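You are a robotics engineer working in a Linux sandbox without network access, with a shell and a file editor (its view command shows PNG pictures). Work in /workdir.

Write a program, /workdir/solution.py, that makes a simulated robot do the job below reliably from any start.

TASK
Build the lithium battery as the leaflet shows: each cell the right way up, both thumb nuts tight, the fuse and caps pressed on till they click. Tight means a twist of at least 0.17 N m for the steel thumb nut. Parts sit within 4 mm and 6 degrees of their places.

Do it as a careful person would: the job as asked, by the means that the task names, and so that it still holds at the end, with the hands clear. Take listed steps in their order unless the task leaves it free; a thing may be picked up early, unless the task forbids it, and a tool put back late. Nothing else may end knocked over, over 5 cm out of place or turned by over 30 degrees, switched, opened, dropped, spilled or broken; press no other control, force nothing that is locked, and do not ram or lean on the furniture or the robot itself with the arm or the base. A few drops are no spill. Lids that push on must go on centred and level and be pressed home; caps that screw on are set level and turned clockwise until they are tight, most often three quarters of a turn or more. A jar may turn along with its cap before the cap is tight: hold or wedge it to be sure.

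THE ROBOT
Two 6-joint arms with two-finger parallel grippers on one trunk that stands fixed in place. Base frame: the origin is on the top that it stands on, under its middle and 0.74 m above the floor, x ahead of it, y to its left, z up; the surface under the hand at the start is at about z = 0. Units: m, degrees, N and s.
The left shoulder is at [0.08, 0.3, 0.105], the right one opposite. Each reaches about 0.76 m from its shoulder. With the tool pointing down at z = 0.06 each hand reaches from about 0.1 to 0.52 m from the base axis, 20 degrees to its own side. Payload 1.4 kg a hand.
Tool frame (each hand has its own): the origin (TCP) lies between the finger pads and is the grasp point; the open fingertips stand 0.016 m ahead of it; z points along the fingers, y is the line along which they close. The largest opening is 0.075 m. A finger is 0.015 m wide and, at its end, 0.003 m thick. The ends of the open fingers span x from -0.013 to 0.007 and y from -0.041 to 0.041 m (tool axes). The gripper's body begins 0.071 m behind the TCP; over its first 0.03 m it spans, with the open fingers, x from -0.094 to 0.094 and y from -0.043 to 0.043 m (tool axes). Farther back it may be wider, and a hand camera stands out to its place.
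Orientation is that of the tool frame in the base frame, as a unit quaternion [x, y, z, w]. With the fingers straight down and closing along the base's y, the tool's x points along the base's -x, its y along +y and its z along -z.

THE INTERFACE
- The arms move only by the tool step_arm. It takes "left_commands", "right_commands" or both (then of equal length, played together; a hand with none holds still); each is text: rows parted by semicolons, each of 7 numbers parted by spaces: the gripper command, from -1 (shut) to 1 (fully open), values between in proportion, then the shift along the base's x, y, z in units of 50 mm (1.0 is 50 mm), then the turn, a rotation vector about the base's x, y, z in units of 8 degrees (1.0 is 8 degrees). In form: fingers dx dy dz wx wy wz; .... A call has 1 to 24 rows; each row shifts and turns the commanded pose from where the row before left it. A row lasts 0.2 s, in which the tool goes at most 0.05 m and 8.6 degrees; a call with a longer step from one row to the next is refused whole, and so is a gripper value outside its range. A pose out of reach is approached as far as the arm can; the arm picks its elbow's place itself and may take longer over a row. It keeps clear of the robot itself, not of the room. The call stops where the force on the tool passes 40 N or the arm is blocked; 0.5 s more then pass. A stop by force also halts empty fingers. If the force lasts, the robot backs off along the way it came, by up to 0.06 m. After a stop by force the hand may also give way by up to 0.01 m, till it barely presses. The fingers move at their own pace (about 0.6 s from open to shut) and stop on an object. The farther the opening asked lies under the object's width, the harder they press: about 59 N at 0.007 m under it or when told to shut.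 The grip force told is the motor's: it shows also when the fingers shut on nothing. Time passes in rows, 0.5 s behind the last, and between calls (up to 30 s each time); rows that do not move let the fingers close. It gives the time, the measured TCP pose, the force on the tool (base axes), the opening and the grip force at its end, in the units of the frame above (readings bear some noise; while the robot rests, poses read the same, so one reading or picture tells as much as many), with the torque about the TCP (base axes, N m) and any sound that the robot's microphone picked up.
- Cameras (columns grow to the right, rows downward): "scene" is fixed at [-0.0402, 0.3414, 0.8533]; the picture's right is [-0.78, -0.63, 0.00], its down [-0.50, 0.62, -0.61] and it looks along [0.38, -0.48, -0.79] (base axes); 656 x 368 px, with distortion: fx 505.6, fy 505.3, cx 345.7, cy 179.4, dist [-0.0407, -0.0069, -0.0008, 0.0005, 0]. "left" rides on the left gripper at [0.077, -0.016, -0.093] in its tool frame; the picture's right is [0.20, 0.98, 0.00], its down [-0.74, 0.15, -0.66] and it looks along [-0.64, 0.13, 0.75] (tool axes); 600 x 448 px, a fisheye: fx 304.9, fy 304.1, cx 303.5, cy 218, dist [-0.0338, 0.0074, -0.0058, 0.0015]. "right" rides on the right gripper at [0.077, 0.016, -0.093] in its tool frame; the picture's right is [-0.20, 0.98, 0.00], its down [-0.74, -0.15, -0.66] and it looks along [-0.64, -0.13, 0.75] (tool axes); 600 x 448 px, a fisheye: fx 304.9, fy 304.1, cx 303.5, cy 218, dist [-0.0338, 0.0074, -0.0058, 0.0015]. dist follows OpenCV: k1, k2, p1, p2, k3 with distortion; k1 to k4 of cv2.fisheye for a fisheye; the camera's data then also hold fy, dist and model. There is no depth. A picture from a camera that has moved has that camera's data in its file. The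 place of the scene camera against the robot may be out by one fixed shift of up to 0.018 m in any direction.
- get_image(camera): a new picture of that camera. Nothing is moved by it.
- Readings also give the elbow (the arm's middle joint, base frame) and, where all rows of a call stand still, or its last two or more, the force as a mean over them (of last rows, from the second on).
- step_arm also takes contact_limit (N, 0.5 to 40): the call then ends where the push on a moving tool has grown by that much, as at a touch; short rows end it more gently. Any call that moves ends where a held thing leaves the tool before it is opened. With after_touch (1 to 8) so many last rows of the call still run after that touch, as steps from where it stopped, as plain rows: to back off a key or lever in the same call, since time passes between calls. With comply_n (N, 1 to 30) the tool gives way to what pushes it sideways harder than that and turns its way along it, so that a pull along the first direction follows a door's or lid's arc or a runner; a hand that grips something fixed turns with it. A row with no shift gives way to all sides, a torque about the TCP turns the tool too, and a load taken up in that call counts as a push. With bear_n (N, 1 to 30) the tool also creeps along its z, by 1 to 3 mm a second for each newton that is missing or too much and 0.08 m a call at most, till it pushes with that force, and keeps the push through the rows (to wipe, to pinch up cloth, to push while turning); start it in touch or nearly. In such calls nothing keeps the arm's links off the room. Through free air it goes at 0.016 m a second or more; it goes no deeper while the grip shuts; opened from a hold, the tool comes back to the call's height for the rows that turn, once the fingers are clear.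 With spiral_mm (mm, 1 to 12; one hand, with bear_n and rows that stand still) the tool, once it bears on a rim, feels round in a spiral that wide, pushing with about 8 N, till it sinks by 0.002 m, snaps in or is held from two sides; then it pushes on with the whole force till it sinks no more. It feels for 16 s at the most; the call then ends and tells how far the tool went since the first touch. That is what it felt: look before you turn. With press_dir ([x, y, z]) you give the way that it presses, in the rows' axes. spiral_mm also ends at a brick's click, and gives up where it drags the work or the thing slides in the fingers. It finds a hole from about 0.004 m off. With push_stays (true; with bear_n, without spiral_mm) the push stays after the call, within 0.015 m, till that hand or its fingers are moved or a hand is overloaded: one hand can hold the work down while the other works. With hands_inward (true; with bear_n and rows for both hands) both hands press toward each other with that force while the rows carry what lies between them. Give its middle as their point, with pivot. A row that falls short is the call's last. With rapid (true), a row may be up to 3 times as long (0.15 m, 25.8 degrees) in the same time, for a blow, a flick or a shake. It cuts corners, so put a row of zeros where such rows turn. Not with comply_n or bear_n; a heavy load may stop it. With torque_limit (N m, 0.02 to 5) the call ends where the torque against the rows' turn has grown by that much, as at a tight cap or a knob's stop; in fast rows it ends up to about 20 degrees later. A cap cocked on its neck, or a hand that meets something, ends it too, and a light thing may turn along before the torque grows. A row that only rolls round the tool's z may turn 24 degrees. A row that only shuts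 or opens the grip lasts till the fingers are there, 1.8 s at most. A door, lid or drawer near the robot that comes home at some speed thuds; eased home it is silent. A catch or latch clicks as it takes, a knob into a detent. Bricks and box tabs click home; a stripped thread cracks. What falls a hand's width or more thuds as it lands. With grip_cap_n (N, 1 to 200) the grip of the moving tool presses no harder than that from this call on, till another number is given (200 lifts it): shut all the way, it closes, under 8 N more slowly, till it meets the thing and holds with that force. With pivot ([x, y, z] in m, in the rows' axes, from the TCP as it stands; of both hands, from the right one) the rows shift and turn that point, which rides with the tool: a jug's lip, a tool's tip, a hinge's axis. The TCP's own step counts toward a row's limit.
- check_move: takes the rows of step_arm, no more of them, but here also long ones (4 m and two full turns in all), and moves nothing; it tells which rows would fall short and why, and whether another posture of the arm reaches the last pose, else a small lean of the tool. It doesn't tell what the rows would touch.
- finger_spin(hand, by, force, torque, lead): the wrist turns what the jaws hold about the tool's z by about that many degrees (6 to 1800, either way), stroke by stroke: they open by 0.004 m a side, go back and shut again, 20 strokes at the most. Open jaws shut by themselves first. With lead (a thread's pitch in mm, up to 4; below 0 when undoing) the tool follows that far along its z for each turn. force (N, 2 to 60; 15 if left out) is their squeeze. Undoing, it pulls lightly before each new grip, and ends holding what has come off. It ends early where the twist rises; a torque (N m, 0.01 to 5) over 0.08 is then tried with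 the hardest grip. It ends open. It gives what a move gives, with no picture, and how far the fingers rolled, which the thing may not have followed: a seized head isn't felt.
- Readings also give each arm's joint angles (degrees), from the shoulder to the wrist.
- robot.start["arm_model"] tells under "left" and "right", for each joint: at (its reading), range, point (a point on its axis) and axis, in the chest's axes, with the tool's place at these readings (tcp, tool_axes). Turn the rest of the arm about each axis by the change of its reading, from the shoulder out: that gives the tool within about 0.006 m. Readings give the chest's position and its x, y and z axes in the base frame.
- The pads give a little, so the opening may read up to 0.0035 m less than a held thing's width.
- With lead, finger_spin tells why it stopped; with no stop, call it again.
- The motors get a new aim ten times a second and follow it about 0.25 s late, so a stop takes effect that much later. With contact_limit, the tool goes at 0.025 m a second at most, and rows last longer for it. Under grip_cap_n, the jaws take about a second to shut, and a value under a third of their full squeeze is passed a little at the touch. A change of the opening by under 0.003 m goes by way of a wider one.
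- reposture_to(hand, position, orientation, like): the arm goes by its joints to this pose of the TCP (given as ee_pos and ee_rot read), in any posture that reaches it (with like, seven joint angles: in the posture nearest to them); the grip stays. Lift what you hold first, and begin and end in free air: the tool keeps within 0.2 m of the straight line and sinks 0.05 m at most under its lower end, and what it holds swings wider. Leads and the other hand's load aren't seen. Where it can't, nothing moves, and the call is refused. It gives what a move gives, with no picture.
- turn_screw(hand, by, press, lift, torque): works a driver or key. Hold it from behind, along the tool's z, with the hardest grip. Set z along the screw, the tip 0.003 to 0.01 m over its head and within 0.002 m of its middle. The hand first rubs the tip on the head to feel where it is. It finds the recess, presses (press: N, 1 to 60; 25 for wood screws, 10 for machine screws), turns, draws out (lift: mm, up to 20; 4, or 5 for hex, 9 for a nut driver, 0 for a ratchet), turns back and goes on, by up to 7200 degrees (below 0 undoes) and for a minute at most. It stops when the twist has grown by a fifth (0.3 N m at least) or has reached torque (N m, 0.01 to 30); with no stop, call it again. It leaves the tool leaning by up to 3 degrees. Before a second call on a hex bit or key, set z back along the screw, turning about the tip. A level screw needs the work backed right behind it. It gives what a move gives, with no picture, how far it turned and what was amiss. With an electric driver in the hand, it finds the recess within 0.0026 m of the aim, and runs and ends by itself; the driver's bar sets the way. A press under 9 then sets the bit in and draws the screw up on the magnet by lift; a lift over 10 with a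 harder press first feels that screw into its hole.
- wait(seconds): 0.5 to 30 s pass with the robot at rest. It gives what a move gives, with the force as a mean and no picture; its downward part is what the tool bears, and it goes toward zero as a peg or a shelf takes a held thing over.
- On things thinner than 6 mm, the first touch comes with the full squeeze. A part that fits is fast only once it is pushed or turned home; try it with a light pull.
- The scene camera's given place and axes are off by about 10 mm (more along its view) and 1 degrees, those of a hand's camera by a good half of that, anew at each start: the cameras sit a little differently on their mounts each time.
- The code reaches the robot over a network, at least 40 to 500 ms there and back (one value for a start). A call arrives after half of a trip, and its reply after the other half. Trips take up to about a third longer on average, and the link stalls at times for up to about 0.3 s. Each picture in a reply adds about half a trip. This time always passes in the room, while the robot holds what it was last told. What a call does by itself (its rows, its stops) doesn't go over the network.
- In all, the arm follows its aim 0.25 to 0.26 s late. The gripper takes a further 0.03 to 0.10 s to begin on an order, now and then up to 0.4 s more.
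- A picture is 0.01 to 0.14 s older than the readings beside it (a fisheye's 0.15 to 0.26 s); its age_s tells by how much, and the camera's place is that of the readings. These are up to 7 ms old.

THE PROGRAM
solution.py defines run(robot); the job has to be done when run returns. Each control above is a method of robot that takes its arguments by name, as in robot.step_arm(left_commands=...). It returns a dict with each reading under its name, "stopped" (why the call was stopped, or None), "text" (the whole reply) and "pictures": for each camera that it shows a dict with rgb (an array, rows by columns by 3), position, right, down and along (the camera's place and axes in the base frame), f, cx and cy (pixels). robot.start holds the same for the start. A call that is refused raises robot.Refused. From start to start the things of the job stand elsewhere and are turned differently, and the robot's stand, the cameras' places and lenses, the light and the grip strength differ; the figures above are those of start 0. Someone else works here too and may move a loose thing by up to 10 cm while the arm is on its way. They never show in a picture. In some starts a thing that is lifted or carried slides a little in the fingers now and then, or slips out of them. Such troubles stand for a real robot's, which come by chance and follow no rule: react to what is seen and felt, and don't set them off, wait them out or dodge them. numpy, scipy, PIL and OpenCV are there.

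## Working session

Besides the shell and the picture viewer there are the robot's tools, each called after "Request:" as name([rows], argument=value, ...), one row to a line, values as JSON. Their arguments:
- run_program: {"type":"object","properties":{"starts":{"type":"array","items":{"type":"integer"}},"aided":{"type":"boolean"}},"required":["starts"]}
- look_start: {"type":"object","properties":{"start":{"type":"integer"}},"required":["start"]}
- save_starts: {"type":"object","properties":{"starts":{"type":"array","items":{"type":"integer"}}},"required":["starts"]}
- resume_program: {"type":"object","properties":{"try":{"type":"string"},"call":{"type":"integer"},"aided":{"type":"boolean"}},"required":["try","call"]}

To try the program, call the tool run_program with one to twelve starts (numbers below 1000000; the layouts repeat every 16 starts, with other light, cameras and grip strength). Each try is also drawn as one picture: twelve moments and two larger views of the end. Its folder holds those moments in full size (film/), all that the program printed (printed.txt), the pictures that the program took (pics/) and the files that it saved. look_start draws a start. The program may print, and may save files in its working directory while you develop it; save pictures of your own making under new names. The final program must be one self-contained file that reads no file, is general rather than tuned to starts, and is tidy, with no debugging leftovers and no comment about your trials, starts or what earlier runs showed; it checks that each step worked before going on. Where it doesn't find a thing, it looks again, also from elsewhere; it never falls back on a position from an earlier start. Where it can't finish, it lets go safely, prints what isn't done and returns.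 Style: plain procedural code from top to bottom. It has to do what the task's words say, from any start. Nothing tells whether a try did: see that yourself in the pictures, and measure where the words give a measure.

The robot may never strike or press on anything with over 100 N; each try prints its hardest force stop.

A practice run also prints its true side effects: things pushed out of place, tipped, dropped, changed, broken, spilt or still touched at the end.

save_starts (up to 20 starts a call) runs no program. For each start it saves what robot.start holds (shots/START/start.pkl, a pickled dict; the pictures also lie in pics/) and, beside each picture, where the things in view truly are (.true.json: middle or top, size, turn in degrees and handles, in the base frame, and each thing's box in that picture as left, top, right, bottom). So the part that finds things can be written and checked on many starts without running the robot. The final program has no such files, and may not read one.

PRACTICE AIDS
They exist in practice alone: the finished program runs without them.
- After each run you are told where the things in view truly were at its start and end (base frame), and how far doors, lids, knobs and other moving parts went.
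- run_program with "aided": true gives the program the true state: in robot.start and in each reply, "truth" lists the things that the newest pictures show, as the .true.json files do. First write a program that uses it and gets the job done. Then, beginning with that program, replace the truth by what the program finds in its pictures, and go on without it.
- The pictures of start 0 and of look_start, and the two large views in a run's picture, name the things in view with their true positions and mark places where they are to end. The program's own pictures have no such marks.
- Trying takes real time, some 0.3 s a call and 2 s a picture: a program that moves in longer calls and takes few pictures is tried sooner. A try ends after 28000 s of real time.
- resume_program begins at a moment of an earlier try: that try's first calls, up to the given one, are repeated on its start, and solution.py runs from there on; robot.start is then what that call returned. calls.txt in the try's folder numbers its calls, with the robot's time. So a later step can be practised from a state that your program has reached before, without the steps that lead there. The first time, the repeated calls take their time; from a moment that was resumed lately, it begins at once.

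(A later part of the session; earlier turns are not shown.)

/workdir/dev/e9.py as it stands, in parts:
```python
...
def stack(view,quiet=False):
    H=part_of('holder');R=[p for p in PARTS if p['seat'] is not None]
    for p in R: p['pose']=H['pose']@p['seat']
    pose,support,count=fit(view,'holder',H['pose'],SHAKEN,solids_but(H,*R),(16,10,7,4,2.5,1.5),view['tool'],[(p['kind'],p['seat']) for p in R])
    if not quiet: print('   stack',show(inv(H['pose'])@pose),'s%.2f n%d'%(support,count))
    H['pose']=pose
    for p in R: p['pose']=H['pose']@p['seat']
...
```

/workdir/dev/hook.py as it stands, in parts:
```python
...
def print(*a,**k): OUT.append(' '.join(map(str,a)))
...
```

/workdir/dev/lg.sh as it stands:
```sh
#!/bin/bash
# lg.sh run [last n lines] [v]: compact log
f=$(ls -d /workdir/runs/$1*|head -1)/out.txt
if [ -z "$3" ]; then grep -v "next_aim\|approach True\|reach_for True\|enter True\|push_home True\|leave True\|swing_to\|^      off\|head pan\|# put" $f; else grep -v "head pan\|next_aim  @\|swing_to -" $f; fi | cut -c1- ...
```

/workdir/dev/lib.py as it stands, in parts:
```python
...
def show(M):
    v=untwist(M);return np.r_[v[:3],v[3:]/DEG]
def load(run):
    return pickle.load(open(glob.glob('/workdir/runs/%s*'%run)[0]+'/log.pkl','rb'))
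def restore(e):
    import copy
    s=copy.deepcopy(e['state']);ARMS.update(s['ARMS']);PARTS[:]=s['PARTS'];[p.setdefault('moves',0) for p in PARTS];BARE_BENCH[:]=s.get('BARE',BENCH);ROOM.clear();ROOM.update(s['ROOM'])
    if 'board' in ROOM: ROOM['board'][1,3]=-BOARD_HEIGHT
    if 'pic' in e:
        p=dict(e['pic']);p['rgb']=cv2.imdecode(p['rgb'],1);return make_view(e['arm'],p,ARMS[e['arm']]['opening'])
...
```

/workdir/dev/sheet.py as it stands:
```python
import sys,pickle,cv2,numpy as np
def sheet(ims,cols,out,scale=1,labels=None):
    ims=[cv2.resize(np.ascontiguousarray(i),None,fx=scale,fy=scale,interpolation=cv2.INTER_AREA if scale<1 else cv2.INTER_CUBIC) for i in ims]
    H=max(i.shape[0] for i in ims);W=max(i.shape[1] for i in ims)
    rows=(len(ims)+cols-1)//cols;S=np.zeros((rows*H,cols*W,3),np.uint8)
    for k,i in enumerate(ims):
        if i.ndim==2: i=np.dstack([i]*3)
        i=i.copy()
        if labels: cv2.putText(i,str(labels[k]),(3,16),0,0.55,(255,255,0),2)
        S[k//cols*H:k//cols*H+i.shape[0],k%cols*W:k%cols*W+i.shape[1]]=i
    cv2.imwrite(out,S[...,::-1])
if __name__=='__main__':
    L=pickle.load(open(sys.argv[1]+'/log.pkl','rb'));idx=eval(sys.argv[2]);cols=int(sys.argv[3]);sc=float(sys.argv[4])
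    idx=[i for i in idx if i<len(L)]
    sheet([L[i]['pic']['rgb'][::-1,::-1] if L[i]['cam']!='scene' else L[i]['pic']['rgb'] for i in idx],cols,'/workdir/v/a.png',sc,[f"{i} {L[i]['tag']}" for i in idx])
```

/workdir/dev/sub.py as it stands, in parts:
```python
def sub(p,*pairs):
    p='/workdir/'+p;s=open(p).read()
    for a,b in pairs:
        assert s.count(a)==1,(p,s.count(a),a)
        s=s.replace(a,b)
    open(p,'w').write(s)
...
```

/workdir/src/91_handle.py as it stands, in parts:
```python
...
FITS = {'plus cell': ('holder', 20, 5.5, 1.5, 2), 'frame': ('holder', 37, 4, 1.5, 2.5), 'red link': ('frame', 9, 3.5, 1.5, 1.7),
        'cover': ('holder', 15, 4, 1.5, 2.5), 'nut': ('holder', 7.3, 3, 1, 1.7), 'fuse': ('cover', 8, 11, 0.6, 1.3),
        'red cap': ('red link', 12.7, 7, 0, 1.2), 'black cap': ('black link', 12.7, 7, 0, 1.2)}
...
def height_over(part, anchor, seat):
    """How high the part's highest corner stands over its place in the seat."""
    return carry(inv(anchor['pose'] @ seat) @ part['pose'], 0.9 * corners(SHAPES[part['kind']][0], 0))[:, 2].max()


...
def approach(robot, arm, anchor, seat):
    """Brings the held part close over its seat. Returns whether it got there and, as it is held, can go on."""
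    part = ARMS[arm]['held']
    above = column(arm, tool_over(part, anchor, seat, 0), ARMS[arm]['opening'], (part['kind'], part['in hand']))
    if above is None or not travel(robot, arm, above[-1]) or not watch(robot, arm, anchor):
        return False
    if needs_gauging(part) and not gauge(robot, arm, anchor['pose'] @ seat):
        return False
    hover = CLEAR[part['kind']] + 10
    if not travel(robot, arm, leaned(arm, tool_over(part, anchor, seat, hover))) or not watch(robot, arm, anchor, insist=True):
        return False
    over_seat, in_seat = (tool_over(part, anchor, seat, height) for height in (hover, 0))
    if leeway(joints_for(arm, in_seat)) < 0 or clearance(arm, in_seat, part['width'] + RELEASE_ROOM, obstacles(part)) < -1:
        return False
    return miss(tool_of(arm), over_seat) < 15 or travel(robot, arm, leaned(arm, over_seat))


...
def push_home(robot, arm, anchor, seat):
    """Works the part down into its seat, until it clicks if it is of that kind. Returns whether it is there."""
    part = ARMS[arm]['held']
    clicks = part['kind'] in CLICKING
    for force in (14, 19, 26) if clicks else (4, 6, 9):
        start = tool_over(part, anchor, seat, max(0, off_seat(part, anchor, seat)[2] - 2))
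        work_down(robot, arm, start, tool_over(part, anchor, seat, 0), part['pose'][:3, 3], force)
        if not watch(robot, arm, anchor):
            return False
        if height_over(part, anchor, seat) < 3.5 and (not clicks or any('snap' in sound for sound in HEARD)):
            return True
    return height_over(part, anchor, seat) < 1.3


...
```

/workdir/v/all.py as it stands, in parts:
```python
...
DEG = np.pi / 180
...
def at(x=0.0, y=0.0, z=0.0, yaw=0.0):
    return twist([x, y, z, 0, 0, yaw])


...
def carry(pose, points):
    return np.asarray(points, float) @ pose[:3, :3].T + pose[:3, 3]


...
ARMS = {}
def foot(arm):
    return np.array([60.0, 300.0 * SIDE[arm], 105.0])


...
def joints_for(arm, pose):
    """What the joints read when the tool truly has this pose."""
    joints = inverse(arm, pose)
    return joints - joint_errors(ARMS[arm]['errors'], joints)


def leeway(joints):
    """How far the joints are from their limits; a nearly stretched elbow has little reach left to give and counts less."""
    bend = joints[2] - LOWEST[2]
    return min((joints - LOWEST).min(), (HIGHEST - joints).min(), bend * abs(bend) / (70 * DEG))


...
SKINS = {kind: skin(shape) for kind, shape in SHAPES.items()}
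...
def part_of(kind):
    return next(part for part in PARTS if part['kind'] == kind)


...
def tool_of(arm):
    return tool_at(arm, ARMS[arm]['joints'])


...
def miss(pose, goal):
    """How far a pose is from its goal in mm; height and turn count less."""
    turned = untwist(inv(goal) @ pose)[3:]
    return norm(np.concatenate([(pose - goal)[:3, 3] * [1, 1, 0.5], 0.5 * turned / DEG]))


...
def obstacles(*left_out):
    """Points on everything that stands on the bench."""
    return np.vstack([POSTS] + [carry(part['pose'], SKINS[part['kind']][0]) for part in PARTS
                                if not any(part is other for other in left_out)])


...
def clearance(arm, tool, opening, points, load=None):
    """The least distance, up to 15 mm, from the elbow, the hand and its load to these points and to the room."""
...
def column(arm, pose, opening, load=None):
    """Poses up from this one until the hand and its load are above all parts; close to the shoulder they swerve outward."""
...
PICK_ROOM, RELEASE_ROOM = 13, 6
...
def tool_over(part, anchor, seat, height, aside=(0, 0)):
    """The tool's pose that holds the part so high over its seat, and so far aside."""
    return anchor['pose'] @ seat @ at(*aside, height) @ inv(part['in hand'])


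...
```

View /workdir/v/b.png

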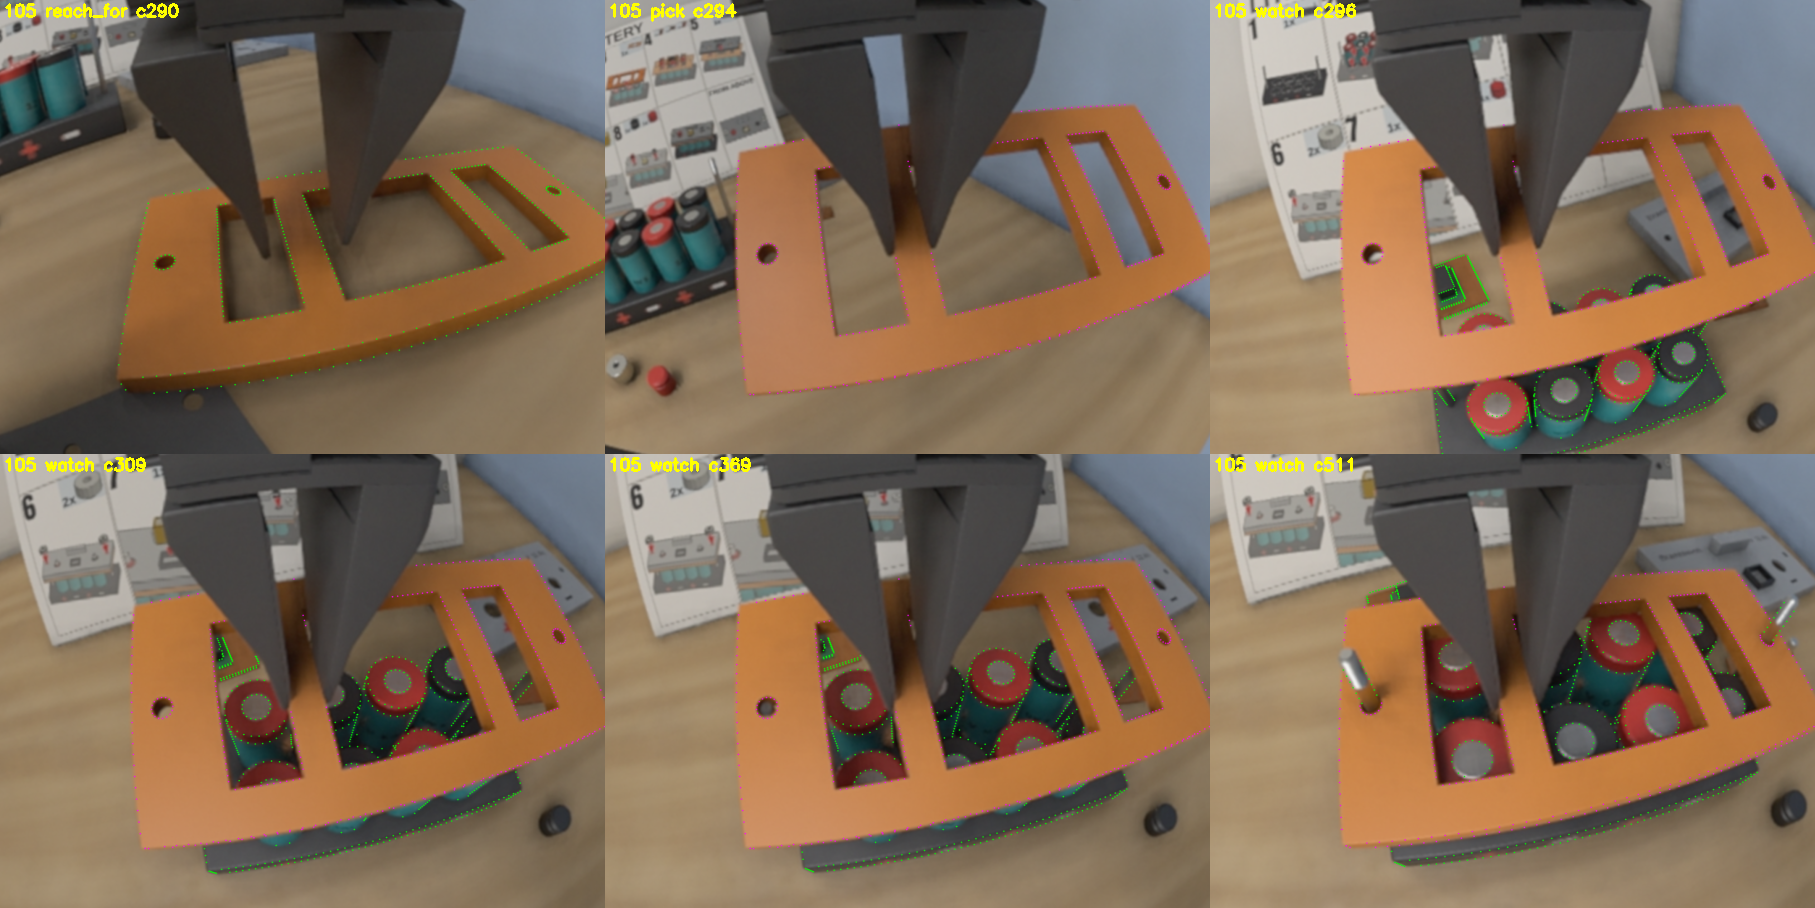

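View /workdir/v/a.png

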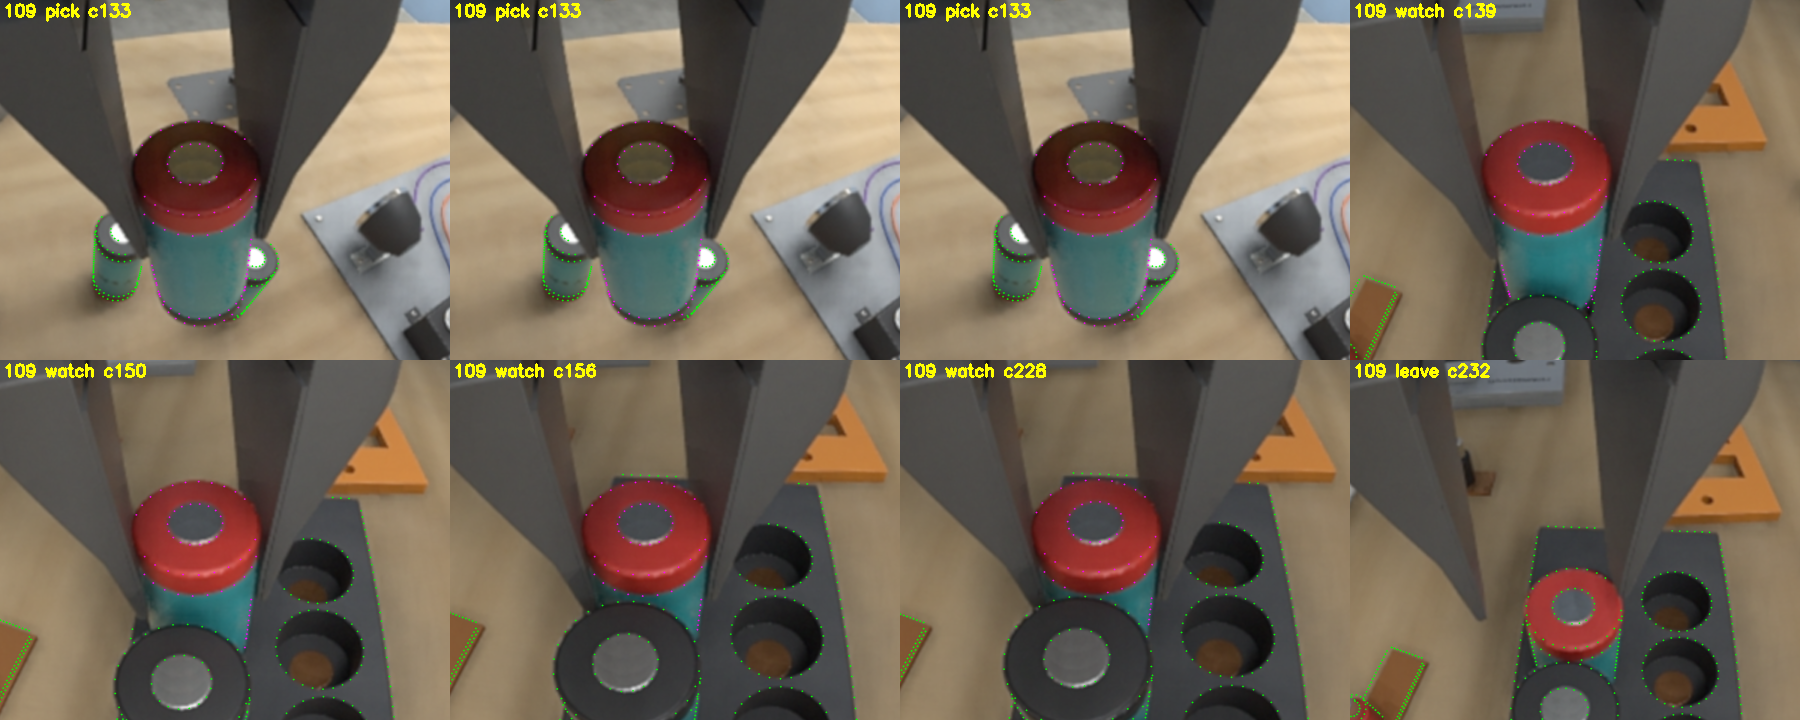

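```bash
cd /workdir; export OMP_NUM_THREADS=1; python3 - <<'E'
exec(open('/workdir/dev/lib.py').read())
L=load('046_start105')
for e in L:
    c=e['state']['calls']
    if c in(296,298,301,303,309,319,369,507,511):
        v=restore(e);j=ARMS['right']['joints'];p=ARMS['right']['held'];H=part_of('holder')
        g=[joints_for('right',tool_over(p,H,at(z=76,yaw=y),h))/DEG for y in(0,np.pi) for h in (40,0) if miss(tool_over(p,H,at(z=76,yaw=y),h),tool_of('right'))<80]
        print(c,e['tag'],j/DEG,'aim',ARMS['right']['aim']/DEG,*g)
E
cat v/pl.txt | tail -20
```

```text
296 watch [-2.14 14.24 73.72 84.6  -2.09  7.07] aim [-1.96 14.69 73.32 84.9  -1.79  7.35] [-1.55 32.1  64.58 95.87 -1.55  8.01] [-1.58 31.51 74.6  86.44 -1.54  7.98]
298 watch [-1.49 21.63 75.71 84.87 -1.5   8.01] aim [-1.31 22.08 76.11 85.17 -1.2   8.29] [-1.34 31.53 65.8  94.84 -1.38  8.28] [-1.4  31.12 75.52 85.52 -1.37  8.22]
301 watch [-1.45 24.21 74.03 86.96 -1.45  8.02] aim [-1.45 24.21 74.03 86.96 -1.45  8.02] [-1.39 31.43 65.83 95.1  -1.48  8.3 ] [-1.43 30.98 75.63 85.76 -1.47  8.26]
303 watch [-1.44 24.41 73.82 87.2  -1.46  8.03] aim [-1.44 24.41 73.82 87.2  -1.46  8.03] [-1.35 31.31 65.85 95.22 -1.49  8.35] [-1.4  30.85 75.68 85.86 -1.48  8.3 ]
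309 watch [-1.34 24.79 73.66 87.56 -1.38  8.01] aim [-1.48 32.16 67.35 92.64 -2.3   8.03] [-1.48 31.47 65.73 95.33 -1.67  8.14] [-1.5  30.98 75.58 85.96 -1.67  8.11]
319 watch [-0.97 24.66 74.61 87.35 -0.76  8.06] aim [-1.46 31.85 67.67 92.57 -2.27  8.04] [-1.47 31.43 65.64 95.47 -1.6   8.13] [-1.51 30.92 75.53 86.09 -1.59  8.1 ]
369 watch [-0.78 22.24 78.46 84.34 -0.2   7.83] aim [-0.96 32.31 67.08 93.1  -2.28  7.87] [-1.37 31.03 66.36 95.36 -1.47  7.54] [-1.4  30.54 76.21 86.   -1.46  7.5 ]
507 watch [-0.23 22.68 84.39 78.71  0.54  7.72] aim [-0.95 31.05 77.15 84.25 -1.32  7.16] [-0.91 30.7  66.85 95.37 -0.6   7.29] [-0.95 30.24 76.65 86.03 -0.59  7.25]
511 watch [-0.17 22.4  85.66 77.34  0.24  7.3 ] aim [-0.76 31.7  78.3  81.96 -2.5   6.88] [-0.75 30.27 67.45 94.96 -0.77  7.04] [-0.76 29.88 77.14 85.65 -0.77  7.03]
```

```bash
cd /workdir; export OMP_NUM_THREADS=1; python3 - <<'E'
exec(open('/workdir/dev/lib.py').read())
L=load('046_start105')
for e in L:
    c=e['state']['calls']
    if c in(290,294):
        v=restore(e);p=part_of('frame');print(c,e['tag'],ARMS['right']['joints']/DEG,show(p['pose']),tool_of('right')[:3,3])
        if c==294:
            load_=('frame',p['in hand']);t=p['home']@inv(p['in hand'])
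            for pose in column('right',t,12,load_):
                P=carry(pose@p['in hand'],SKINS['frame'][0]);r=norm(P[:,:2]-foot('right')[:2],axis=1);print('  ',pose[:3,3],'near r %.0f z %.0f'%(r.min(),P[r.argmin(),2]),joints_for('right',pose)/DEG)
E
grep -h "pick True frame" runs/04[56]*/out.txt | cut -c1-100; sed -n 291,295p runs/046_start105/calls.txt
```

```text
290 reach_for [-72.35 -27.46 147.03  49.36 -11.07 -44.91] [  95.81 -484.71    3.6    -0.36    0.8    66.65] [ 107.96 -450.85   26.86]
294 pick [-72.16 -24.18 112.7   80.72 -11.38 -44.11] [  95.72 -485.02    3.3    -0.38    0.87   66.69] [ 113.25 -461.19  168.37]
   [ 107.21 -450.48   20.94] near r 85 z 11 [-72.96 -27.12 148.26  47.89 -11.55 -45.58]
   [ 107.21 -450.48   35.94] near r 85 z 26 [-72.96 -28.26 145.29  52.   -11.55 -45.58]
   [ 110.13 -457.27   50.94] near r 93 z 41 [-72.68 -27.1  141.24  54.83 -11.5  -45.3 ]
   [ 113.04 -464.06   65.94] near r 100 z 56 [-72.42 -25.78 137.1   57.59 -11.45 -45.05]
   [ 113.04 -464.06   80.94] near r 100 z 71 [-72.42 -26.14 133.87  61.18 -11.45 -45.05]
   [ 113.04 -464.06   95.94] near r 100 z 86 [-72.42 -26.26 130.52  64.65 -11.45 -45.05]
   [ 113.04 -464.06  110.94] near r 100 z 101 [-72.42 -26.16 127.06  68.01 -11.45 -45.05]
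   [ 113.04 -464.06  125.94] near r 100 z 116 [-72.42 -25.86 123.48  71.29 -11.45 -45.05]
   [ 113.04 -464.06  140.94] near r 100 z 131 [-72.42 -25.38 119.78  74.51 -11.45 -45.05]
   [ 113.04 -464.06  155.94] near r 100 z 146 [-72.42 -24.72 115.94  77.68 -11.45 -45.05]
   [ 113.04 -464.06  170.94] near r 100 z 161 [-72.42 -23.89 111.97  80.83 -11.45 -45.05]
294 put frame [-72.16 -24.18 112.7   80.72 -11.38 -44.11] [ 103.9  -496.9   150.13  -25.16  -15.04   64.35] [ 113.25 -461.19  168.37]
   [ 112.83 -453.25   22.51] near r 85 z 11 [-55.86  -1.09 133.66  57.75   6.61 -29.08]
   [ 112.83 -453.25   37.51] near r 85 z 26 [-55.86  -2.75 131.43  61.64   6.61 -29.08]
   [ 115.74 -460.04   52.51] near r 93 z 41 [-56.21  -2.55 127.55  65.29   6.67 -29.43]
   [ 118.66 -466.83   67.51] near r 100 z 56 [-56.54  -2.12 123.51  68.84   6.73 -29.75]
   [ 118.66 -466.83   82.51] near r 100 z 71 [-56.54  -3.04 120.85  72.42   6.73 -29.75]
   [ 118.66 -466.83   97.51] near r 100 z 86 [-56.54  -3.74 118.02  75.96   6.73 -29.75]
   [ 118.66 -466.83  112.51] near r 100 z 101 [-56.54  -4.23 115.03  79.44   6.73 -29.75]
   [ 118.66 -466.83  127.51] near r 100 z 116 [-56.54  -4.52 111.87  82.89   6.73 -29.75]
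   [ 118.66 -466.83  142.51] near r 101 z 128 [-56.13  -6.67 109.79  84.76   7.28 -29.25]
   [ 118.66 -466.83  157.51] near r 103 z 133 [-54.71 -12.66 110.09  83.48   9.15 -27.67]
   [ 118.66 -466.83  172.51] near r 106 z 141 [-53.59 -16.25 108.94  83.64  10.6  -26.56]
   [ 118.66 -466.83  187.51] near r 109 z 150 [-52.28 -19.55 107.69  83.67  12.25 -25.41]
  pick True frame right c1.20 tilt10 w11.4 [ 0.1 -0.  -0.5 -0.1 -0.3 -0.1] @302
  pick True frame right c1.54 tilt-16 w11.2 [-0.8  0.   0.8  0.4  0.  -0.2] @301
  pick True frame right c1.47 tilt-8 w11.7 [ 0.9  0.1  0.8  0.2 -0.   0. ] @425
  pick True frame right c1.62 tilt-8 w11.6 [ 0.4  0.1 -0.4 -0.1  0.1  0.1] @298
  pick True frame right c1.98 tilt-8 w11.7 [ 0.8  0.5  0.4  0.1  0.2 -0.1] @276
  pick True frame right c2.41 tilt-32 w11.6 [1.1 0.1 1.2 0.1 0.5 0. ] @490
  pick True frame right c1.72 tilt20 w11.3 [ 0.4  0.1 -0.8 -0.2  0.3  0. ] @294
  pick True frame left c1.72 tilt20 w11.4 [ 0.5  0.2 -0.7 -0.   0.3  0.3] @336
  pick True frame right c1.48 tilt-8 w11.4 [ 0.3 -0.  -0.3 -0.1  0.   0.1] @320
  pick True frame right c1.91 tilt20 w11.6 [ 1.1  0.1  0.6 -0.3  0.6 -0. ] @326
  pick True frame right c1.62 tilt10 w15.1 [ 0.6  0.1 -0.  -0.1 -0.   0.3] @293
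  pick True frame right c1.49 tilt-0 w15.3 [ 0.7  0.2 -0.5 -0.  -0.2  0.2] @311
  pick True frame right c1.49 tilt-8 w11.5 [-0.9  0.1 -0.9  0.1 -0.2 -0.2] @334
  pick True frame right c1.50 tilt-0 w15.2 [ 0.3  0.2 -0.7  0.1  0.1 -0. ] @451
  pick True frame right c1.66 tilt-24 w11.3 [-2.  -0.  -0.1  0.  -0.4  0.2] @299
  pick True frame right c1.85 tilt-0 w15.8 [ 1.3  0.6  0.9  0.1 -0.4  0.1] @311
  pick True frame right c1.56 tilt-16 w11.5 [  6.1   0.4   2.3   0.8 -28.1   0.2] @294
  pick True frame right c1.56 tilt-16 w11.4 [-0.5 -0.  -0.6  0.1  0.1 -0.1] @347
  pick True frame right c1.57 tilt-16 w11.5 [-0.3  0.   0.3 -0.1  0.1 -0. ] @346
  pick True frame right c1.65 tilt-8 w11.5 [0.1 0.2 0.1 0.  0.1 0. ] @364
  pick True frame right c2.06 tilt-24 w11.3 [-1.3 -0.1 -0.1 -0.1  0.2 -0.1] @366
  pick True frame right c1.35 tilt-16 w11.6 [ 0.2  0.2  0.3 -0.3  0.2 -0.3] @292
  pick True frame right c1.46 tilt-8 w11.5 [0.4 0.  0.4 0.4 0.1 0.1] @357
  pick True frame right c1.72 tilt-24 w11.3 [ 0.3  0.  -0.9  0.   0.  -0. ] @337
  pick True frame right c1.61 tilt20 w11.6 [ 0.4  0.1  0.6 -0.3  0.3  0.3] @319
291 678.0 s step_arm
292 679.5 s step_arm
293 682.6 s step_arm
294 682.9 s get_image
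295 689.0 s step_arm
```

```bash
cd /workdir; export OMP_NUM_THREADS=1; python3 - <<'E'
exec(open('dev/sub.py').read())
sub('src/91_handle.py',
('''    over_seat, in_seat = (tool_over(part, anchor, seat, height) for height in (hover, 0))
    if leeway(joints_for(arm, in_seat)) < 0 or clearance(arm, in_seat, part['width'] + RELEASE_ROOM, obstacles(part)) < -1:
        return False
''','''    over_seat, at_mouth, in_seat = (tool_over(part, anchor, seat, height) for height in (hover, FITS[part['kind']][1], 0))
    if (leeway(joints_for(arm, in_seat)) < 0 or leeway(joints_for(arm, at_mouth)) < -2.5 * DEG
            or clearance(arm, in_seat, part['width'] + RELEASE_ROOM, obstacles(part)) < -1):
        return False
'''),
('''    """Works the part down into its seat, until it clicks if it is of that kind. Returns whether it is there."""''',
'''    """Works the part down into its seat, until it clicks if it is of that kind. Returns whether it can be let go."""'''),
('''    return height_over(part, anchor, seat) < 1.3
''','''    return height_over(part, anchor, seat) < (1.3 if clicks else FITS[part['kind']][1] / 3)
'''))
E
W=130 dev/lg.sh 046_start110 3000 v | sed -n '/begin red link/,/begin black link/p' | grep -v -E "^      off" | head -50; cat v/pl.time; tail -22 v/pl.txt | cut -c1-250
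```

```text
# begin red link call 353 pic 134 t 1188 cpu 165
  reach_for True @363
  pick True red link left c1.01 tilt-16 w12.6 [-0.4  0.2 -1.  -0.   0.   0.1] @366
# put red link call 366 pic 138 t 1210 cpu 167
  gauge True [ 4.5 12.4 28.8] @372
  approach True @374
    height_over 9.0 [-1.6 -0.8  8.9 -0.1  0.2  0.3] @379
    next_aim [0.5 0.5] @379
    height_over 8.7 [ 0.1 -0.5  8.7 -0.1  0.1 -0.2] @385
    next_aim [0. 2.] @385
    height_over 8.8 [-3.8  1.6  8.7  0.   0.6  0.2] @395
    next_aim [1.5 1. ] @396
    height_over 9.1 [ 2.8  0.8  8.9  0.3 -0.2 -0.3] @404
    next_aim [ 1. -2.] @404
    height_over 8.9 [ 0.6 -2.8  8.7 -0.2 -0.1 -0.2] @414
    next_aim [0.5 2. ] @414
    height_over 9.0 [ 1.2  3.3  8.8  0.4 -0.2  0. ] @424
    next_aim [-2.  -1.5] @424
    height_over 8.8 [-2.7 -3.2  8.7  0.1  0.2 -0.3] @434
  enter False @435
  gauge True [ 4.9 12.1 28.6] @444
  approach True @446
    height_over 7.0 [ 1.  -0.8  6.8 -0.2 -0.4  0.2] @451
  enter True @451
    height_over 0.2 [ 1.  -0.4  0.1 -0.  -0.3  0.1] @453
  push_home True @453
  leave True @457
# begin black link call 457 pic 178 t 1484 cpu 186
L1 (plus cell l1.2/0) st240 st142  t43
```

```bash
cd /workdir; export OMP_NUM_THREADS=1; cat dev/mk.py; python3 - <<'E'
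import ast,glob,re
s=''.join(open(f).read() for f in sorted(glob.glob('src/[0-9]*.py')))
t=ast.parse(s)
names=[]
for n in t.body:
    if isinstance(n,ast.FunctionDef): names.append(n.name)
    elif isinstance(n,ast.Assign):
        for x in ast.walk(n.targets[0]):
            if isinstance(x,ast.Name): names.append(x.id)
    elif isinstance(n,(ast.Import,ast.ImportFrom)): names+=[a.asname or a.name for a in n.names]
used=[x.id for x in ast.walk(t) if isinstance(x,ast.Name) and isinstance(x.ctx,ast.Load)]
print('unused',[n for n in set(names) if n not in used])
print('dups',[n for n in set(names) if names.count(n)>1])
for f in [n for n in t.body if isinstance(n,ast.FunctionDef)]:
    st={x.id for x in ast.walk(f) if isinstance(x,ast.Name) and isinstance(x.ctx,ast.Store)}|{a.arg for a in f.args.args}
    ld={x.id for x in ast.walk(f) if isinstance(x,ast.Name) and isinstance(x.ctx,ast.Load)}
    if st-ld-{'_'}: print(f.name,'unused local',st-ld-{'_'})
    sh=st&set(names)
    if sh: print(f.name,'shadows',sh)
import collections
print(collections.Counter(min(len(l)//5*5,145) for l in s.splitlines() if len(l)>=120))
E
sed -n 1,58p src/1_geometry.py; cat src/4_calib.py; sed -n 60,125p src/8_survey.py
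```

```text
# mk.py exp.py [run tag [k]]: solution.py = src + hooks + experiment (+ state at a mark of an earlier run)
import sys,glob,pickle,base64,zlib
src=''.join(open(f).read() for f in sorted(glob.glob('/workdir/src/[0-9]*.py')))
if len(sys.argv)>1:
    src=src.replace('def run(robot)','def main(robot)')+'\n'+open('/workdir/dev/hook.py').read()+'\n'+open(sys.argv[1]).read()
    if len(sys.argv)>2:
        L=[e for e in pickle.load(open(glob.glob('/workdir/runs/%s*'%sys.argv[2])[0]+'/log.pkl','rb')) if e['tag']==sys.argv[3]]
        s=L[int(sys.argv[4]) if len(sys.argv)>4 else 0]['state'];print('resume at call',s['calls'])
        src+='\nSTATE=%r\n'%base64.b64encode(zlib.compress(pickle.dumps(s)))
open('/workdir/solution.py','w').write(src)
unused ['run']
dups ['GIVEN_MOUNT', 'EDGES', 'SOLIDS']
outline unused local {'depth'}
colours_of shadows {'steps'}
nearest_edges shadows {'steps'}
guesses unused local {'score'}
fallen_finds shadows {'entry'}
map_room unused local {'x'}
listen shadows {'line'}
push_for shadows {'move'}
plan shadows {'entry'}
free_places shadows {'spot'}
plan_rescue shadows {'spot'}
standing_room shadows {'spot'}
fasten shadows {'finish'}
make_way shadows {'entry'}
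Counter({120: 38, 125: 20, 130: 10, 135: 3, 140: 1})
"""Builds the lithium battery of the leaflet.

Every part is found by fitting its shape to the edges in a hand camera's picture. The same fit
tells how a part sits in the fingers and where its seat is, so that each part is steered in by
sight and then checked. Lengths are in mm and angles in radians; a pose is a 4 x 4 matrix.
"""
import functools
import itertools

import cv2
import numpy as np
from numpy.linalg import inv, norm
from scipy.optimize import least_squares
from scipy.spatial import ConvexHull
from scipy.spatial.transform import Rotation

DEG = np.pi / 180


# ---------------------------------------------------------------- poses

def twist(values):
    """The pose with the shift values[:3] and the rotation vector values[3:]."""
    pose = np.eye(4)
    pose[:3, :3] = cv2.Rodrigues(np.array(values[3:], float))[0]
    pose[:3, 3] = values[:3]
    return pose


def untwist(pose):
    axis = (pose - pose.T)[[2, 0, 1], [1, 2, 0]]
    return np.concatenate([pose[:3, 3], axis * np.arctan2(norm(axis), pose.trace() - 2) / (norm(axis) + 1e-15)])


def at(x=0.0, y=0.0, z=0.0, yaw=0.0):
    return twist([x, y, z, 0, 0, yaw])


def turn(x=0.0, y=0.0, z=0.0):
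    return twist([0, 0, 0, x, y, z])


def carry(pose, points):
    return np.asarray(points, float) @ pose[:3, :3].T + pose[:3, 3]


def yaw_of(pose):
    return np.arctan2(pose[1, 0], pose[0, 0])


def upright(pose):
    return pose[2, 2] > 0.85


def level(pose):
    return at(*pose[:3, 3], yaw_of(pose))



# ---------------------------------------------------------------- calibration

LANDMARKS = ('holder', 'frame', 'cover')
ERROR_SPREAD = np.array([1.5, 1.5, 2, 2.5, 2.5, 2.5, 0.7, 0.7]) * DEG
MOUNT_SPREAD = np.array([5, 5, 5, 0.4 * DEG, 0.4 * DEG, 0.4 * DEG])
LOOSE = np.array([20, 20, 20, 4 * DEG, 4 * DEG, 10 * DEG])


def fit_mount(view):
    """Where the camera sits on the hand, from the open fingers' outline; None if that isn't seen."""
    camera, given = view['tool'] @ view['mount'], GIVEN_MOUNT[view['arm']]
    starts = [camera @ inv(given) @ at(*shift) for shift in itertools.product((-9, -3, 3, 9), repeat=3)]
    tool, support, _ = max((fit(view, 'fingers', start, MOUNT_SPREAD) for start in starts), key=lambda found: found[1])
    tool, support, _ = fit(view, 'fingers', camera @ inv(given) @ at(*(given @ inv(camera) @ tool)[:3, 3]), MOUNT_SPREAD, (), (4, 2, 1.5))
    return inv(tool) @ camera if support > 0.58 else None


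def sight_landmarks(view, earlier):
    """The poses of the big parts as the camera sees them, whatever the errors of the arm."""
    sightings = {}
    for kind in LANDMARKS:
        known = [other['tool'] @ other['mount'] @ other['sightings'][kind] for other in earlier if kind in other['sightings']]
        area = around(known[-1], 60) if known else BENCH
        starts = [pose @ at(yaw=yaw) for pose in guesses([view], kind, area, 3) for yaw in (0, np.pi)[:1 + (kind == 'cover')]]
        fits = [fit(view, kind, start, LOOSE, (), (14, 10, 7, 4, 2.5, 1.5)) for start in starts]
        pose, support, count = max(fits, key=lambda found: found[1], default=(None, 0, 0))
        if support > 0.55 and count > 0.4 * len(EDGES[kind]) and colour_match(view, kind, pose)[0] > 0.6:
            sightings[kind] = inv(view['tool'] @ view['mount']) @ pose
    return sightings


def like(pose, model, period):
    """Of the poses in which a part looks the same, the one that is turned most like the model."""
    off = yaw_of(inv(pose) @ model)
    return pose @ at(yaw=period * round(off / period) if period else off)


def calibrate(views):
    """Fits the joints' errors and the cameras' mounts so that all views agree on the big parts."""
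    marks = {}
    for view in views:
        for kind, seen in view['sightings'].items():
            pose = view['tool'] @ view['mount'] @ seen
            marks.setdefault(kind, [pose[0, 3], pose[1, 3], yaw_of(pose)])

    def misfits(values):
        for arm, own in zip(SIDE, values[:28].reshape(2, 14)):
            ARMS[arm].update(errors=own[:8] * ERROR_SPREAD, mount=GIVEN_MOUNT[arm] @ twist(own[8:] * MOUNT_SPREAD))
        places = dict(zip(marks, np.reshape(list(marks.values()), (-1, 3)) + values[28:].reshape(-1, 3) * [1, 1, DEG]))
        rows = []
        for view in views:
            view.update(tool=tool_at(view['arm'], view['joints']), mount=ARMS[view['arm']]['mount'])
            if view['fitted mount'] is not None:
                rows.append(untwist(view['mount'] @ inv(view['fitted mount'])) / [0.5, 0.5, 0.5, 0.01, 0.01, 0.01])
            for kind, seen in view['sightings'].items():
                x, y, yaw = places[kind]
                pose = like(view['tool'] @ view['mount'] @ seen, at(x, y, 0, yaw), PERIOD[kind])
                rows.append(untwist(at(yaw=-yaw) @ at(-x, -y) @ pose) / [1, 1, 1, 0.006, 0.006, 0.005])
        rows = np.ravel(rows)
        return np.concatenate([values[:28], rows / (1 + (rows / 3) ** 2) ** 0.25])

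    return misfits(least_squares(misfits, np.zeros(28 + 3 * len(marks)), max_nfev=8).x)

def survey_view(robot, arm, x, y, yaw, views):
    """Looks from one place, if the arm gets there, and adds the view."""
    view = look_from(robot, arm, over(arm, x, y, yaw))
    if view is None:
        return
    mounts = [other['fitted mount'] for other in views if other['arm'] == arm and other['fitted mount'] is not None]
    view['fitted mount'] = fit_mount(view) if len(mounts) < 3 else None
    if view['fitted mount'] is not None and not mounts:
        ARMS[arm]['mount'] = view['mount'] = view['fitted mount']
    view['sightings'] = sight_landmarks(view, views) or (sight_layout(view) if PARTS else {})
    views.append(view)


def list_parts(views):
    """Finds all parts anew in the views of the calibrated arms. Returns whether it is clear how the holder stands."""
    views = [view for view in views if any(other['sightings'] for other in views if other['arm'] == view['arm'])]
    PARTS.clear()
    find_parts(views, ['holder'], BENCH)
    if not PARTS:
        return False
    holder = part_of('holder')
    find_parts(views, GROUPS[0], around(holder['pose'], 400))
    BARE_BENCH[:] = map_room(views)
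    for kinds in GROUPS[1:]:
        find_parts(views, kinds, BARE_BENCH)
    votes = marks_shown(views, holder['pose']) - marks_shown(views, holder['pose'] @ at(yaw=np.pi))
    holder.update(pose=holder['pose'] @ at(yaw=0 if votes > 0 else np.pi), seat=at())
    return abs(votes) > 1


def survey(robot):
    """Calibrates both arms on the big parts and finds all parts. Returns whether none is missing."""
    views = []
    for x, y, yaw in ((260, -210, 0), (300, -90, 20), (300, -310, -10), (220, 0, 30), (360, -180, 45)):
        survey_view(robot, 'right', x, y, yaw * DEG, views)
        if views and 'holder' in views[-1]['sightings']:
            break
    else:
        return False
    middle = (views[-1]['tool'] @ views[-1]['mount'] @ views[-1]['sightings']['holder'])[1, 3]
    for dx, dy, dyaw in ((0, 0, 0), (-40, 50, 20), (30, 25, -15)):
        for arm in STATIONS:
            for x, y, yaw in stations(arm, middle):
                survey_view(robot, arm, x + dx, y + dy, yaw + dyaw * DEG, views)
            calibrate(views)
            oriented = list_parts(views)
        if oriented and not any(map(missing, NEEDED)):
            return True
    return oriented and search(robot, 'right', part_of('holder')['pose'])


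def begin(robot):
    PARTS.clear()
    ROOM.clear()
    for arm in SIDE:
        ARMS[arm] = {'errors': np.zeros(8), 'mount': GIVEN_MOUNT[arm], 'wood': np.array([0.25, 0.16, 0.075]),
                     'heading': np.zeros(6), 'swing': None, 'told opening': OPEN, 'held': None}
    note(robot.start)
    for state in ARMS.values():
        state['aim'] = state['joints']
```

```bash
cd /workdir; export OMP_NUM_THREADS=1; cp -r src dev/src_047a; cat > dev/wrap.py <<'E'
import ast,glob,tokenize,io,sys
W=120
def once(src):
    toks=list(tokenize.generate_tokens(io.StringIO(src).readline));lines=src.split('\n');stack=[];cands={}
    for k,t in enumerate(toks):
        r,c=t.start
        if stack and t.type not in(tokenize.NL,) and toks[k-1].end[0]==r and toks[k-1].type!=tokenize.NL:
            prev=toks[k-1].string;pr={'for':0,'if':0.6,'or':0.5,'and':0.7,'else':1.5,'+':1.6,'&':1.6}.get(t.string) if t.type in(tokenize.NAME,tokenize.OP) else None
            if prev==',': pr=1 if t.string!='key' else 0.3
            if pr is not None and lines[r-1][c-1]==' ' and not(prev==',' and stack[-1][2]): cands.setdefault(r,[]).append((c,len(stack),pr,stack[-1][1]))
        if t.string in('for','lambda') and stack: stack[-1][2]=True
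        if t.string in('in',':') and stack: stack[-1][2]=False
        if t.type==tokenize.OP and t.string in'([{': stack.append([r,c+1,False])
        elif t.type==tokenize.OP and t.string in')]}': stack.pop()
    for r,l in enumerate(lines,1):
        if len(l)>W:
            C=[x for x in cands.get(r,[]) if x[0]-1<=W and x[3]+len(l)-x[0]<=W and x[0]-x[3]>12]
            if C:
                c,d,pr,ind=min(C,key=lambda x:2*x[1]+x[2]+abs(x[0]-(len(l)+x[3])/2)/60)
                lines[r-1:r]=[l[:c].rstrip(),' '*ind+l[c:]]
                return '\n'.join(lines),r
    return src,None
for f in sorted(glob.glob('/workdir/src/[0-9]*.py')):
    s=o=open(f).read()
    while True:
        s,r=once(s)
        if r is None: break
        if len(sys.argv)>1: print('\n'.join(s.split('\n')[r-1:r+1]))
    assert ast.dump(ast.parse(s))==ast.dump(ast.parse(o))
    open(f,'w').write(s)
E
python3 dev/wrap.py v; echo ======; awk 'length>120 {print FILENAME":"FNR": "$0}' src/*.py; cat v/pl.txt | cut -c1-200
```

```text
    return [block(0, 0, 22, 62, 0, 2.4, 'orange'), disc(0, -12, 6.95, 2.4, 24.8, colour),
            disc(0, -12, 3.85, 24.8, 37.6, 'steel')]
PALM, CAMERA, WRIST_BODY = block(-43, 0, 106, 112, -110, -57), block(45, 0, 118, 72, -128, -86), block(-44, 0, 70, 70,
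                                                                                                       -230, -110)
                  + [gap(other, points) > 0.5
                     for other in shape if other is not prism and other[5] <= prism[6] <= other[6]
        grid = level_grid(x + np.arange(1 - width / 2, width / 2, step),
                          y + np.arange(1 - depth / 2, depth / 2, step), top)
    return max((prism for prism in SHAPES[kind] if prism[7]),
               key=lambda prism: prism[3] * prism[4] * (prism[6] - prism[5]))
                   + [prism_faces(block(side * x, 0, width, 70, 0, 9))
                      for side in (-1, 1) for x, width in ((36, 12), (81.8, 31.6))])
LIKENESS = np.array([[ALSO_SEEN_AS.get((wanted, seen), wanted == seen) for seen in COLOURS] for wanted in COLOURS],
                    np.float32)
    flat = cv2.fisheye.undistortPoints(((pixels - view['centre']) / view['focal'])[:, None],
                                       np.eye(3), np.array(view['dist']))
    return np.all((pixels > 4) & (pixels < np.subtract(size, 5)),
                  axis=-1) & (norm(pixels - view['centre'], axis=-1) < 298)
    given[:3] = np.array([picture['right'], picture['down'], picture['along'],
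                          np.multiply(picture['position'], 1000)]).T
            score += prism[3] * (cv2.filter2D(on, -1, top / max(top.sum(), 1))
                                 + cv2.filter2D(beside, -1, ring / ring.sum()))
    tool, support, _ = fit(view, 'fingers', camera @ inv(given) @ at(*(given @ inv(camera) @ tool)[:3, 3]),
                           MOUNT_SPREAD, (), (4, 2, 1.5))
        known = [other['tool'] @ other['mount'] @ other['sightings'][kind]
                 for other in earlier if kind in other['sightings']]
        starts = [pose @ at(yaw=yaw) for pose in guesses([view], kind, area, 3)
                  for yaw in (0, np.pi)[:1 + (kind == 'cover')]]
            taken = distance(solids_of(part['kind'], part['pose']),
                             middle_of(kind, pose)[None]) < min(core(kind)[3:5]) / 5
    return [max((verdict(views, kind, guess @ turned, solids_in(known)) for turned in turns),
                key=lambda found: found[1])
    _, labels, sizes, _ = cv2.connectedComponentsWithStats(cv2.morphologyEx(np.uint8(coloured),
                                                                            cv2.MORPH_OPEN, np.ones((2, 2))))
    near, far = sorted([pose, at(*middle, np.pi) @ at(*-middle) @ pose],
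                       key=lambda pose: (middle - eye_of(view)) @ pose[:3, 2])
    ring = outline(disc(*middle[:2], norm(carry(pose, HULLS[kind]) - middle, axis=1).max() + 10, 0, 0),
                   middle[2])[:, :3]
    for _, kind, pose in sorted(((sure, kind, pose) for kind in finds for pose, sure in finds[kind]),
                                key=lambda entry: -entry[0]):
    adopt({kind: [(pose, sure) for pose, sure in standing_finds(views, kind, area, PARTS) if sure > SURE]
           for kind in kinds})
    return np.array([(carry(move, point) - point) @ force + untwist(move)[3:] @ torque
                     for move in moves]) / 1e-4 / STIFFNESS
        circle = at(*point) @ at(size * np.cos(0.9 * index), size * np.sin(0.9 * index),
                                 0, size * np.sin(1.5 * index) / 200) @ at(*-point)
OTHER_ARM = {'left': prism_faces(block(130, -330, 500, 210, 170, 700)),
             'right': prism_faces(block(130, 350, 500, 210, 170, 700))}
    return min((points @ planes[:, :3].T + planes[:, 3]).max(axis=1).min(initial=99)
               for planes in solids) if solids else 99
    solids = hand_solids(tool, opening) + [MOTOR_SOLID @ inv(wrist)] + (solids_of(load[0], tool @ load[1])
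                                                                        if load else [])
    return room > min(0, wanted) and not follow(robot, arm, path + path[-1:])['stopped'] and miss(tool_of(arm),
                                                                                                  goal) < 20
    'frame': [(x, 0, ALONG_X, 12, 1.5, 9, 0) for x in (-36, 36)]
         + [(0, y, ALONG_Y, 15.8, 1.5, 9, 0.1) for y in (-40, 40)],
    'red link': [(0, -12, ALL_ROUND, 14, 12, 25, 0),
                 (0, 0, ALONG_X, 22, -3, 5.4, 0.2), (0, 0, ALONG_Y, 62, -3, 5.4, 0.8)],
            stances = [(tips + half * np.cos(tilt) + 7 * np.sin(abs(tilt)), tilt, half, 2 * tilt ** 2)
                       for tilt in TILTS]
    hand, own = ((poses[:, 2, :3] @ points.T).min(axis=1)
                 for points in (extremes(grasp, width + PICK_ROOM), HULLS[kind]))
                best = {'cost': cost + taking + min(places), 'arm': arm,
                        'grasp': grasp, 'width': width, 'opening': opening,
    spots = [spot @ at(yaw=yaw) for spot in list(free_places(part, [at()], 55)) or free_places(part, [at()])
             for yaw in ALL_ROUND[::2]]
        for grasp, width, cost in grasps_of(kind) for arm in SIDE for start in holdable(kind, alike(kind, pose),
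                                                                                        grasp, width))
    pose, support, count = fit(view, 'holder', start, LOOSE, (), (14, 10, *REACHES),
                               view['tool'], riding(holder, others))
FITS = {'plus cell': ('holder', 20, 5.5, 1.5, 2),
        'frame': ('holder', 37, 4, 1.5, 2.5), 'red link': ('frame', 9, 3.5, 1.5, 1.7),
    if not travel(robot, arm, leaned(arm, tool_over(part, anchor, seat, hover))) or not watch(robot, arm, anchor,
                                                                                              insist=True):
    over_seat, at_mouth, in_seat = (tool_over(part, anchor, seat, height)
                                    for height in (hover, FITS[part['kind']][1], 0))
        work_down(robot, arm, tool_over(part, anchor, seat, mouth + 2, aside),
                  tool_over(part, anchor, seat, mouth - 1, aside),
            best = angles[count - 1] - cost, {'arm': arm, 'grasp': grasp, 'first': angles[first],
                                              'last': angles[first] + angles[count - 1]}
    return follow(robot, strokes['arm'],
                  [joints_for(strokes['arm'], on_nut(nut, strokes, angle)) for angle in angles], **options)
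            before, felt = felt, swing_to(robot, nut, strokes, angle, 3 * DEG,
                                          touching=True)[strokes['arm'] + '_wrist_torque'][2]
    for nut, amounts, finish in ((first, [4.2], False), (second, [9, -0.55], False),
                                 (first, [5], True), (second, [], True)):
    onto_an_end = sorted(np.array([0, -50, 50]) * DEG,
                         key=lambda yaw: -abs(turn(z=yaw)[:2, 0] @ part['pose'][:2, 2]).round(1))
        places = sorted(holdable(part['kind'], alike(part['kind'], part['home'], *free_places(part, rests)),
                                 grasp, part['width']),
    done = pick(robot, part, way) and (put_in(robot, arm, way['seat'])
                                       if 'seat' in way else set_down(robot, arm, way['end']))
======
src/1_geometry.py:131:     """How far the joints are from their limits; a nearly stretched elbow has little reach left to give and counts less."""
src/2_shapes.py:180:     """The pose of a part that touches the bench with its middle over the origin and leans along x with this side down."""
src/3_vision.py:118:     """The edges, in its own frame, that the camera sees of a shape and of the parts (kind, pose on it) that it bears."""
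src/5_find.py:63:     """Points just over the bench at which a small patch of a part's main colour is seen that nothing known accounts for."""
src/5_find.py:121:     """Poses of a part that may lie in any way, each with how sure it is; one that stands is given the benefit of doubt."""
src/5_find.py:155:     """Adds to PARTS the surest of these finds, listed by kind, as far as such parts are missing. Returns the new parts."""
src/7_plan.py:68:     """Poses up from this one until the hand and its load are above all parts; close to the shoulder they swerve outward."""
src/7_plan.py:202:     """The least cost of taking a part in one of these poses, that pose, and the fingers' opening: less where it is tight."""
src/8_survey.py:55:     start = max(turns, key=lambda turned: LIKENESS[colours, colours_at(view, carry(turned, points))[0]].sum()) @ holder['pose']
src/90_track.py:130:     """Measures how the held part sits in the fingers, if it is freshly taken or has slid. Returns whether it is there."""
src/91_handle.py:22:     """Brings the open fingers round a part, and forgets the part if it isn't there. Returns whether they are round it."""
src/91_handle.py:73:     """Sets the held part on the bench, and forgets it unless it is seen to stay as planned. Returns whether it is let go there."""
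src/91_handle.py:76:         if not travel(robot, arm, leaned(arm, at(z=height) @ pose @ inv(part['in hand']))) or not sight_load(look(robot, arm)):
src/91_handle.py:103:     """Moves the load aside to see the battery that it hides. Returns False if the battery isn't seen where it should be."""
src/91_handle.py:119:     """Looks at the held part and, unless it hides that, at what it goes onto. Returns whether all is as it should be."""
src/91_handle.py:148:     """Where the held part can stand on the battery beside its seat with nothing else touching: the tool's poses there."""
src/91_handle.py:167:     """Stands a low part on the battery for a moment, beside its seat, which shows just how far from the camera it is held."""
src/92_nuts.py:75:     """Runs a nut down by so much, or back if that is below zero. Returns whether it became snug on the way; None if it is missed."""
src/93_task.py:39:     """Sets what the hand still holds on the bench, or forgets where that is if it has lost it, and draws the hand up."""
src/93_task.py:149:     """Fetches a part of this kind and puts it into a seat, trying again if that goes wrong. Returns whether it is in."""
L1 (plus cell l1.2/0) st240 st142  t43
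L0 (wide link r0.9/-8) (minus cell l1.2/0) (red link l1.0/-8) (black link l1.0/20) st135 st240  t75
L2 (fuse r0.8/0) (wide link r0.8/0) st232 st239  t40
```

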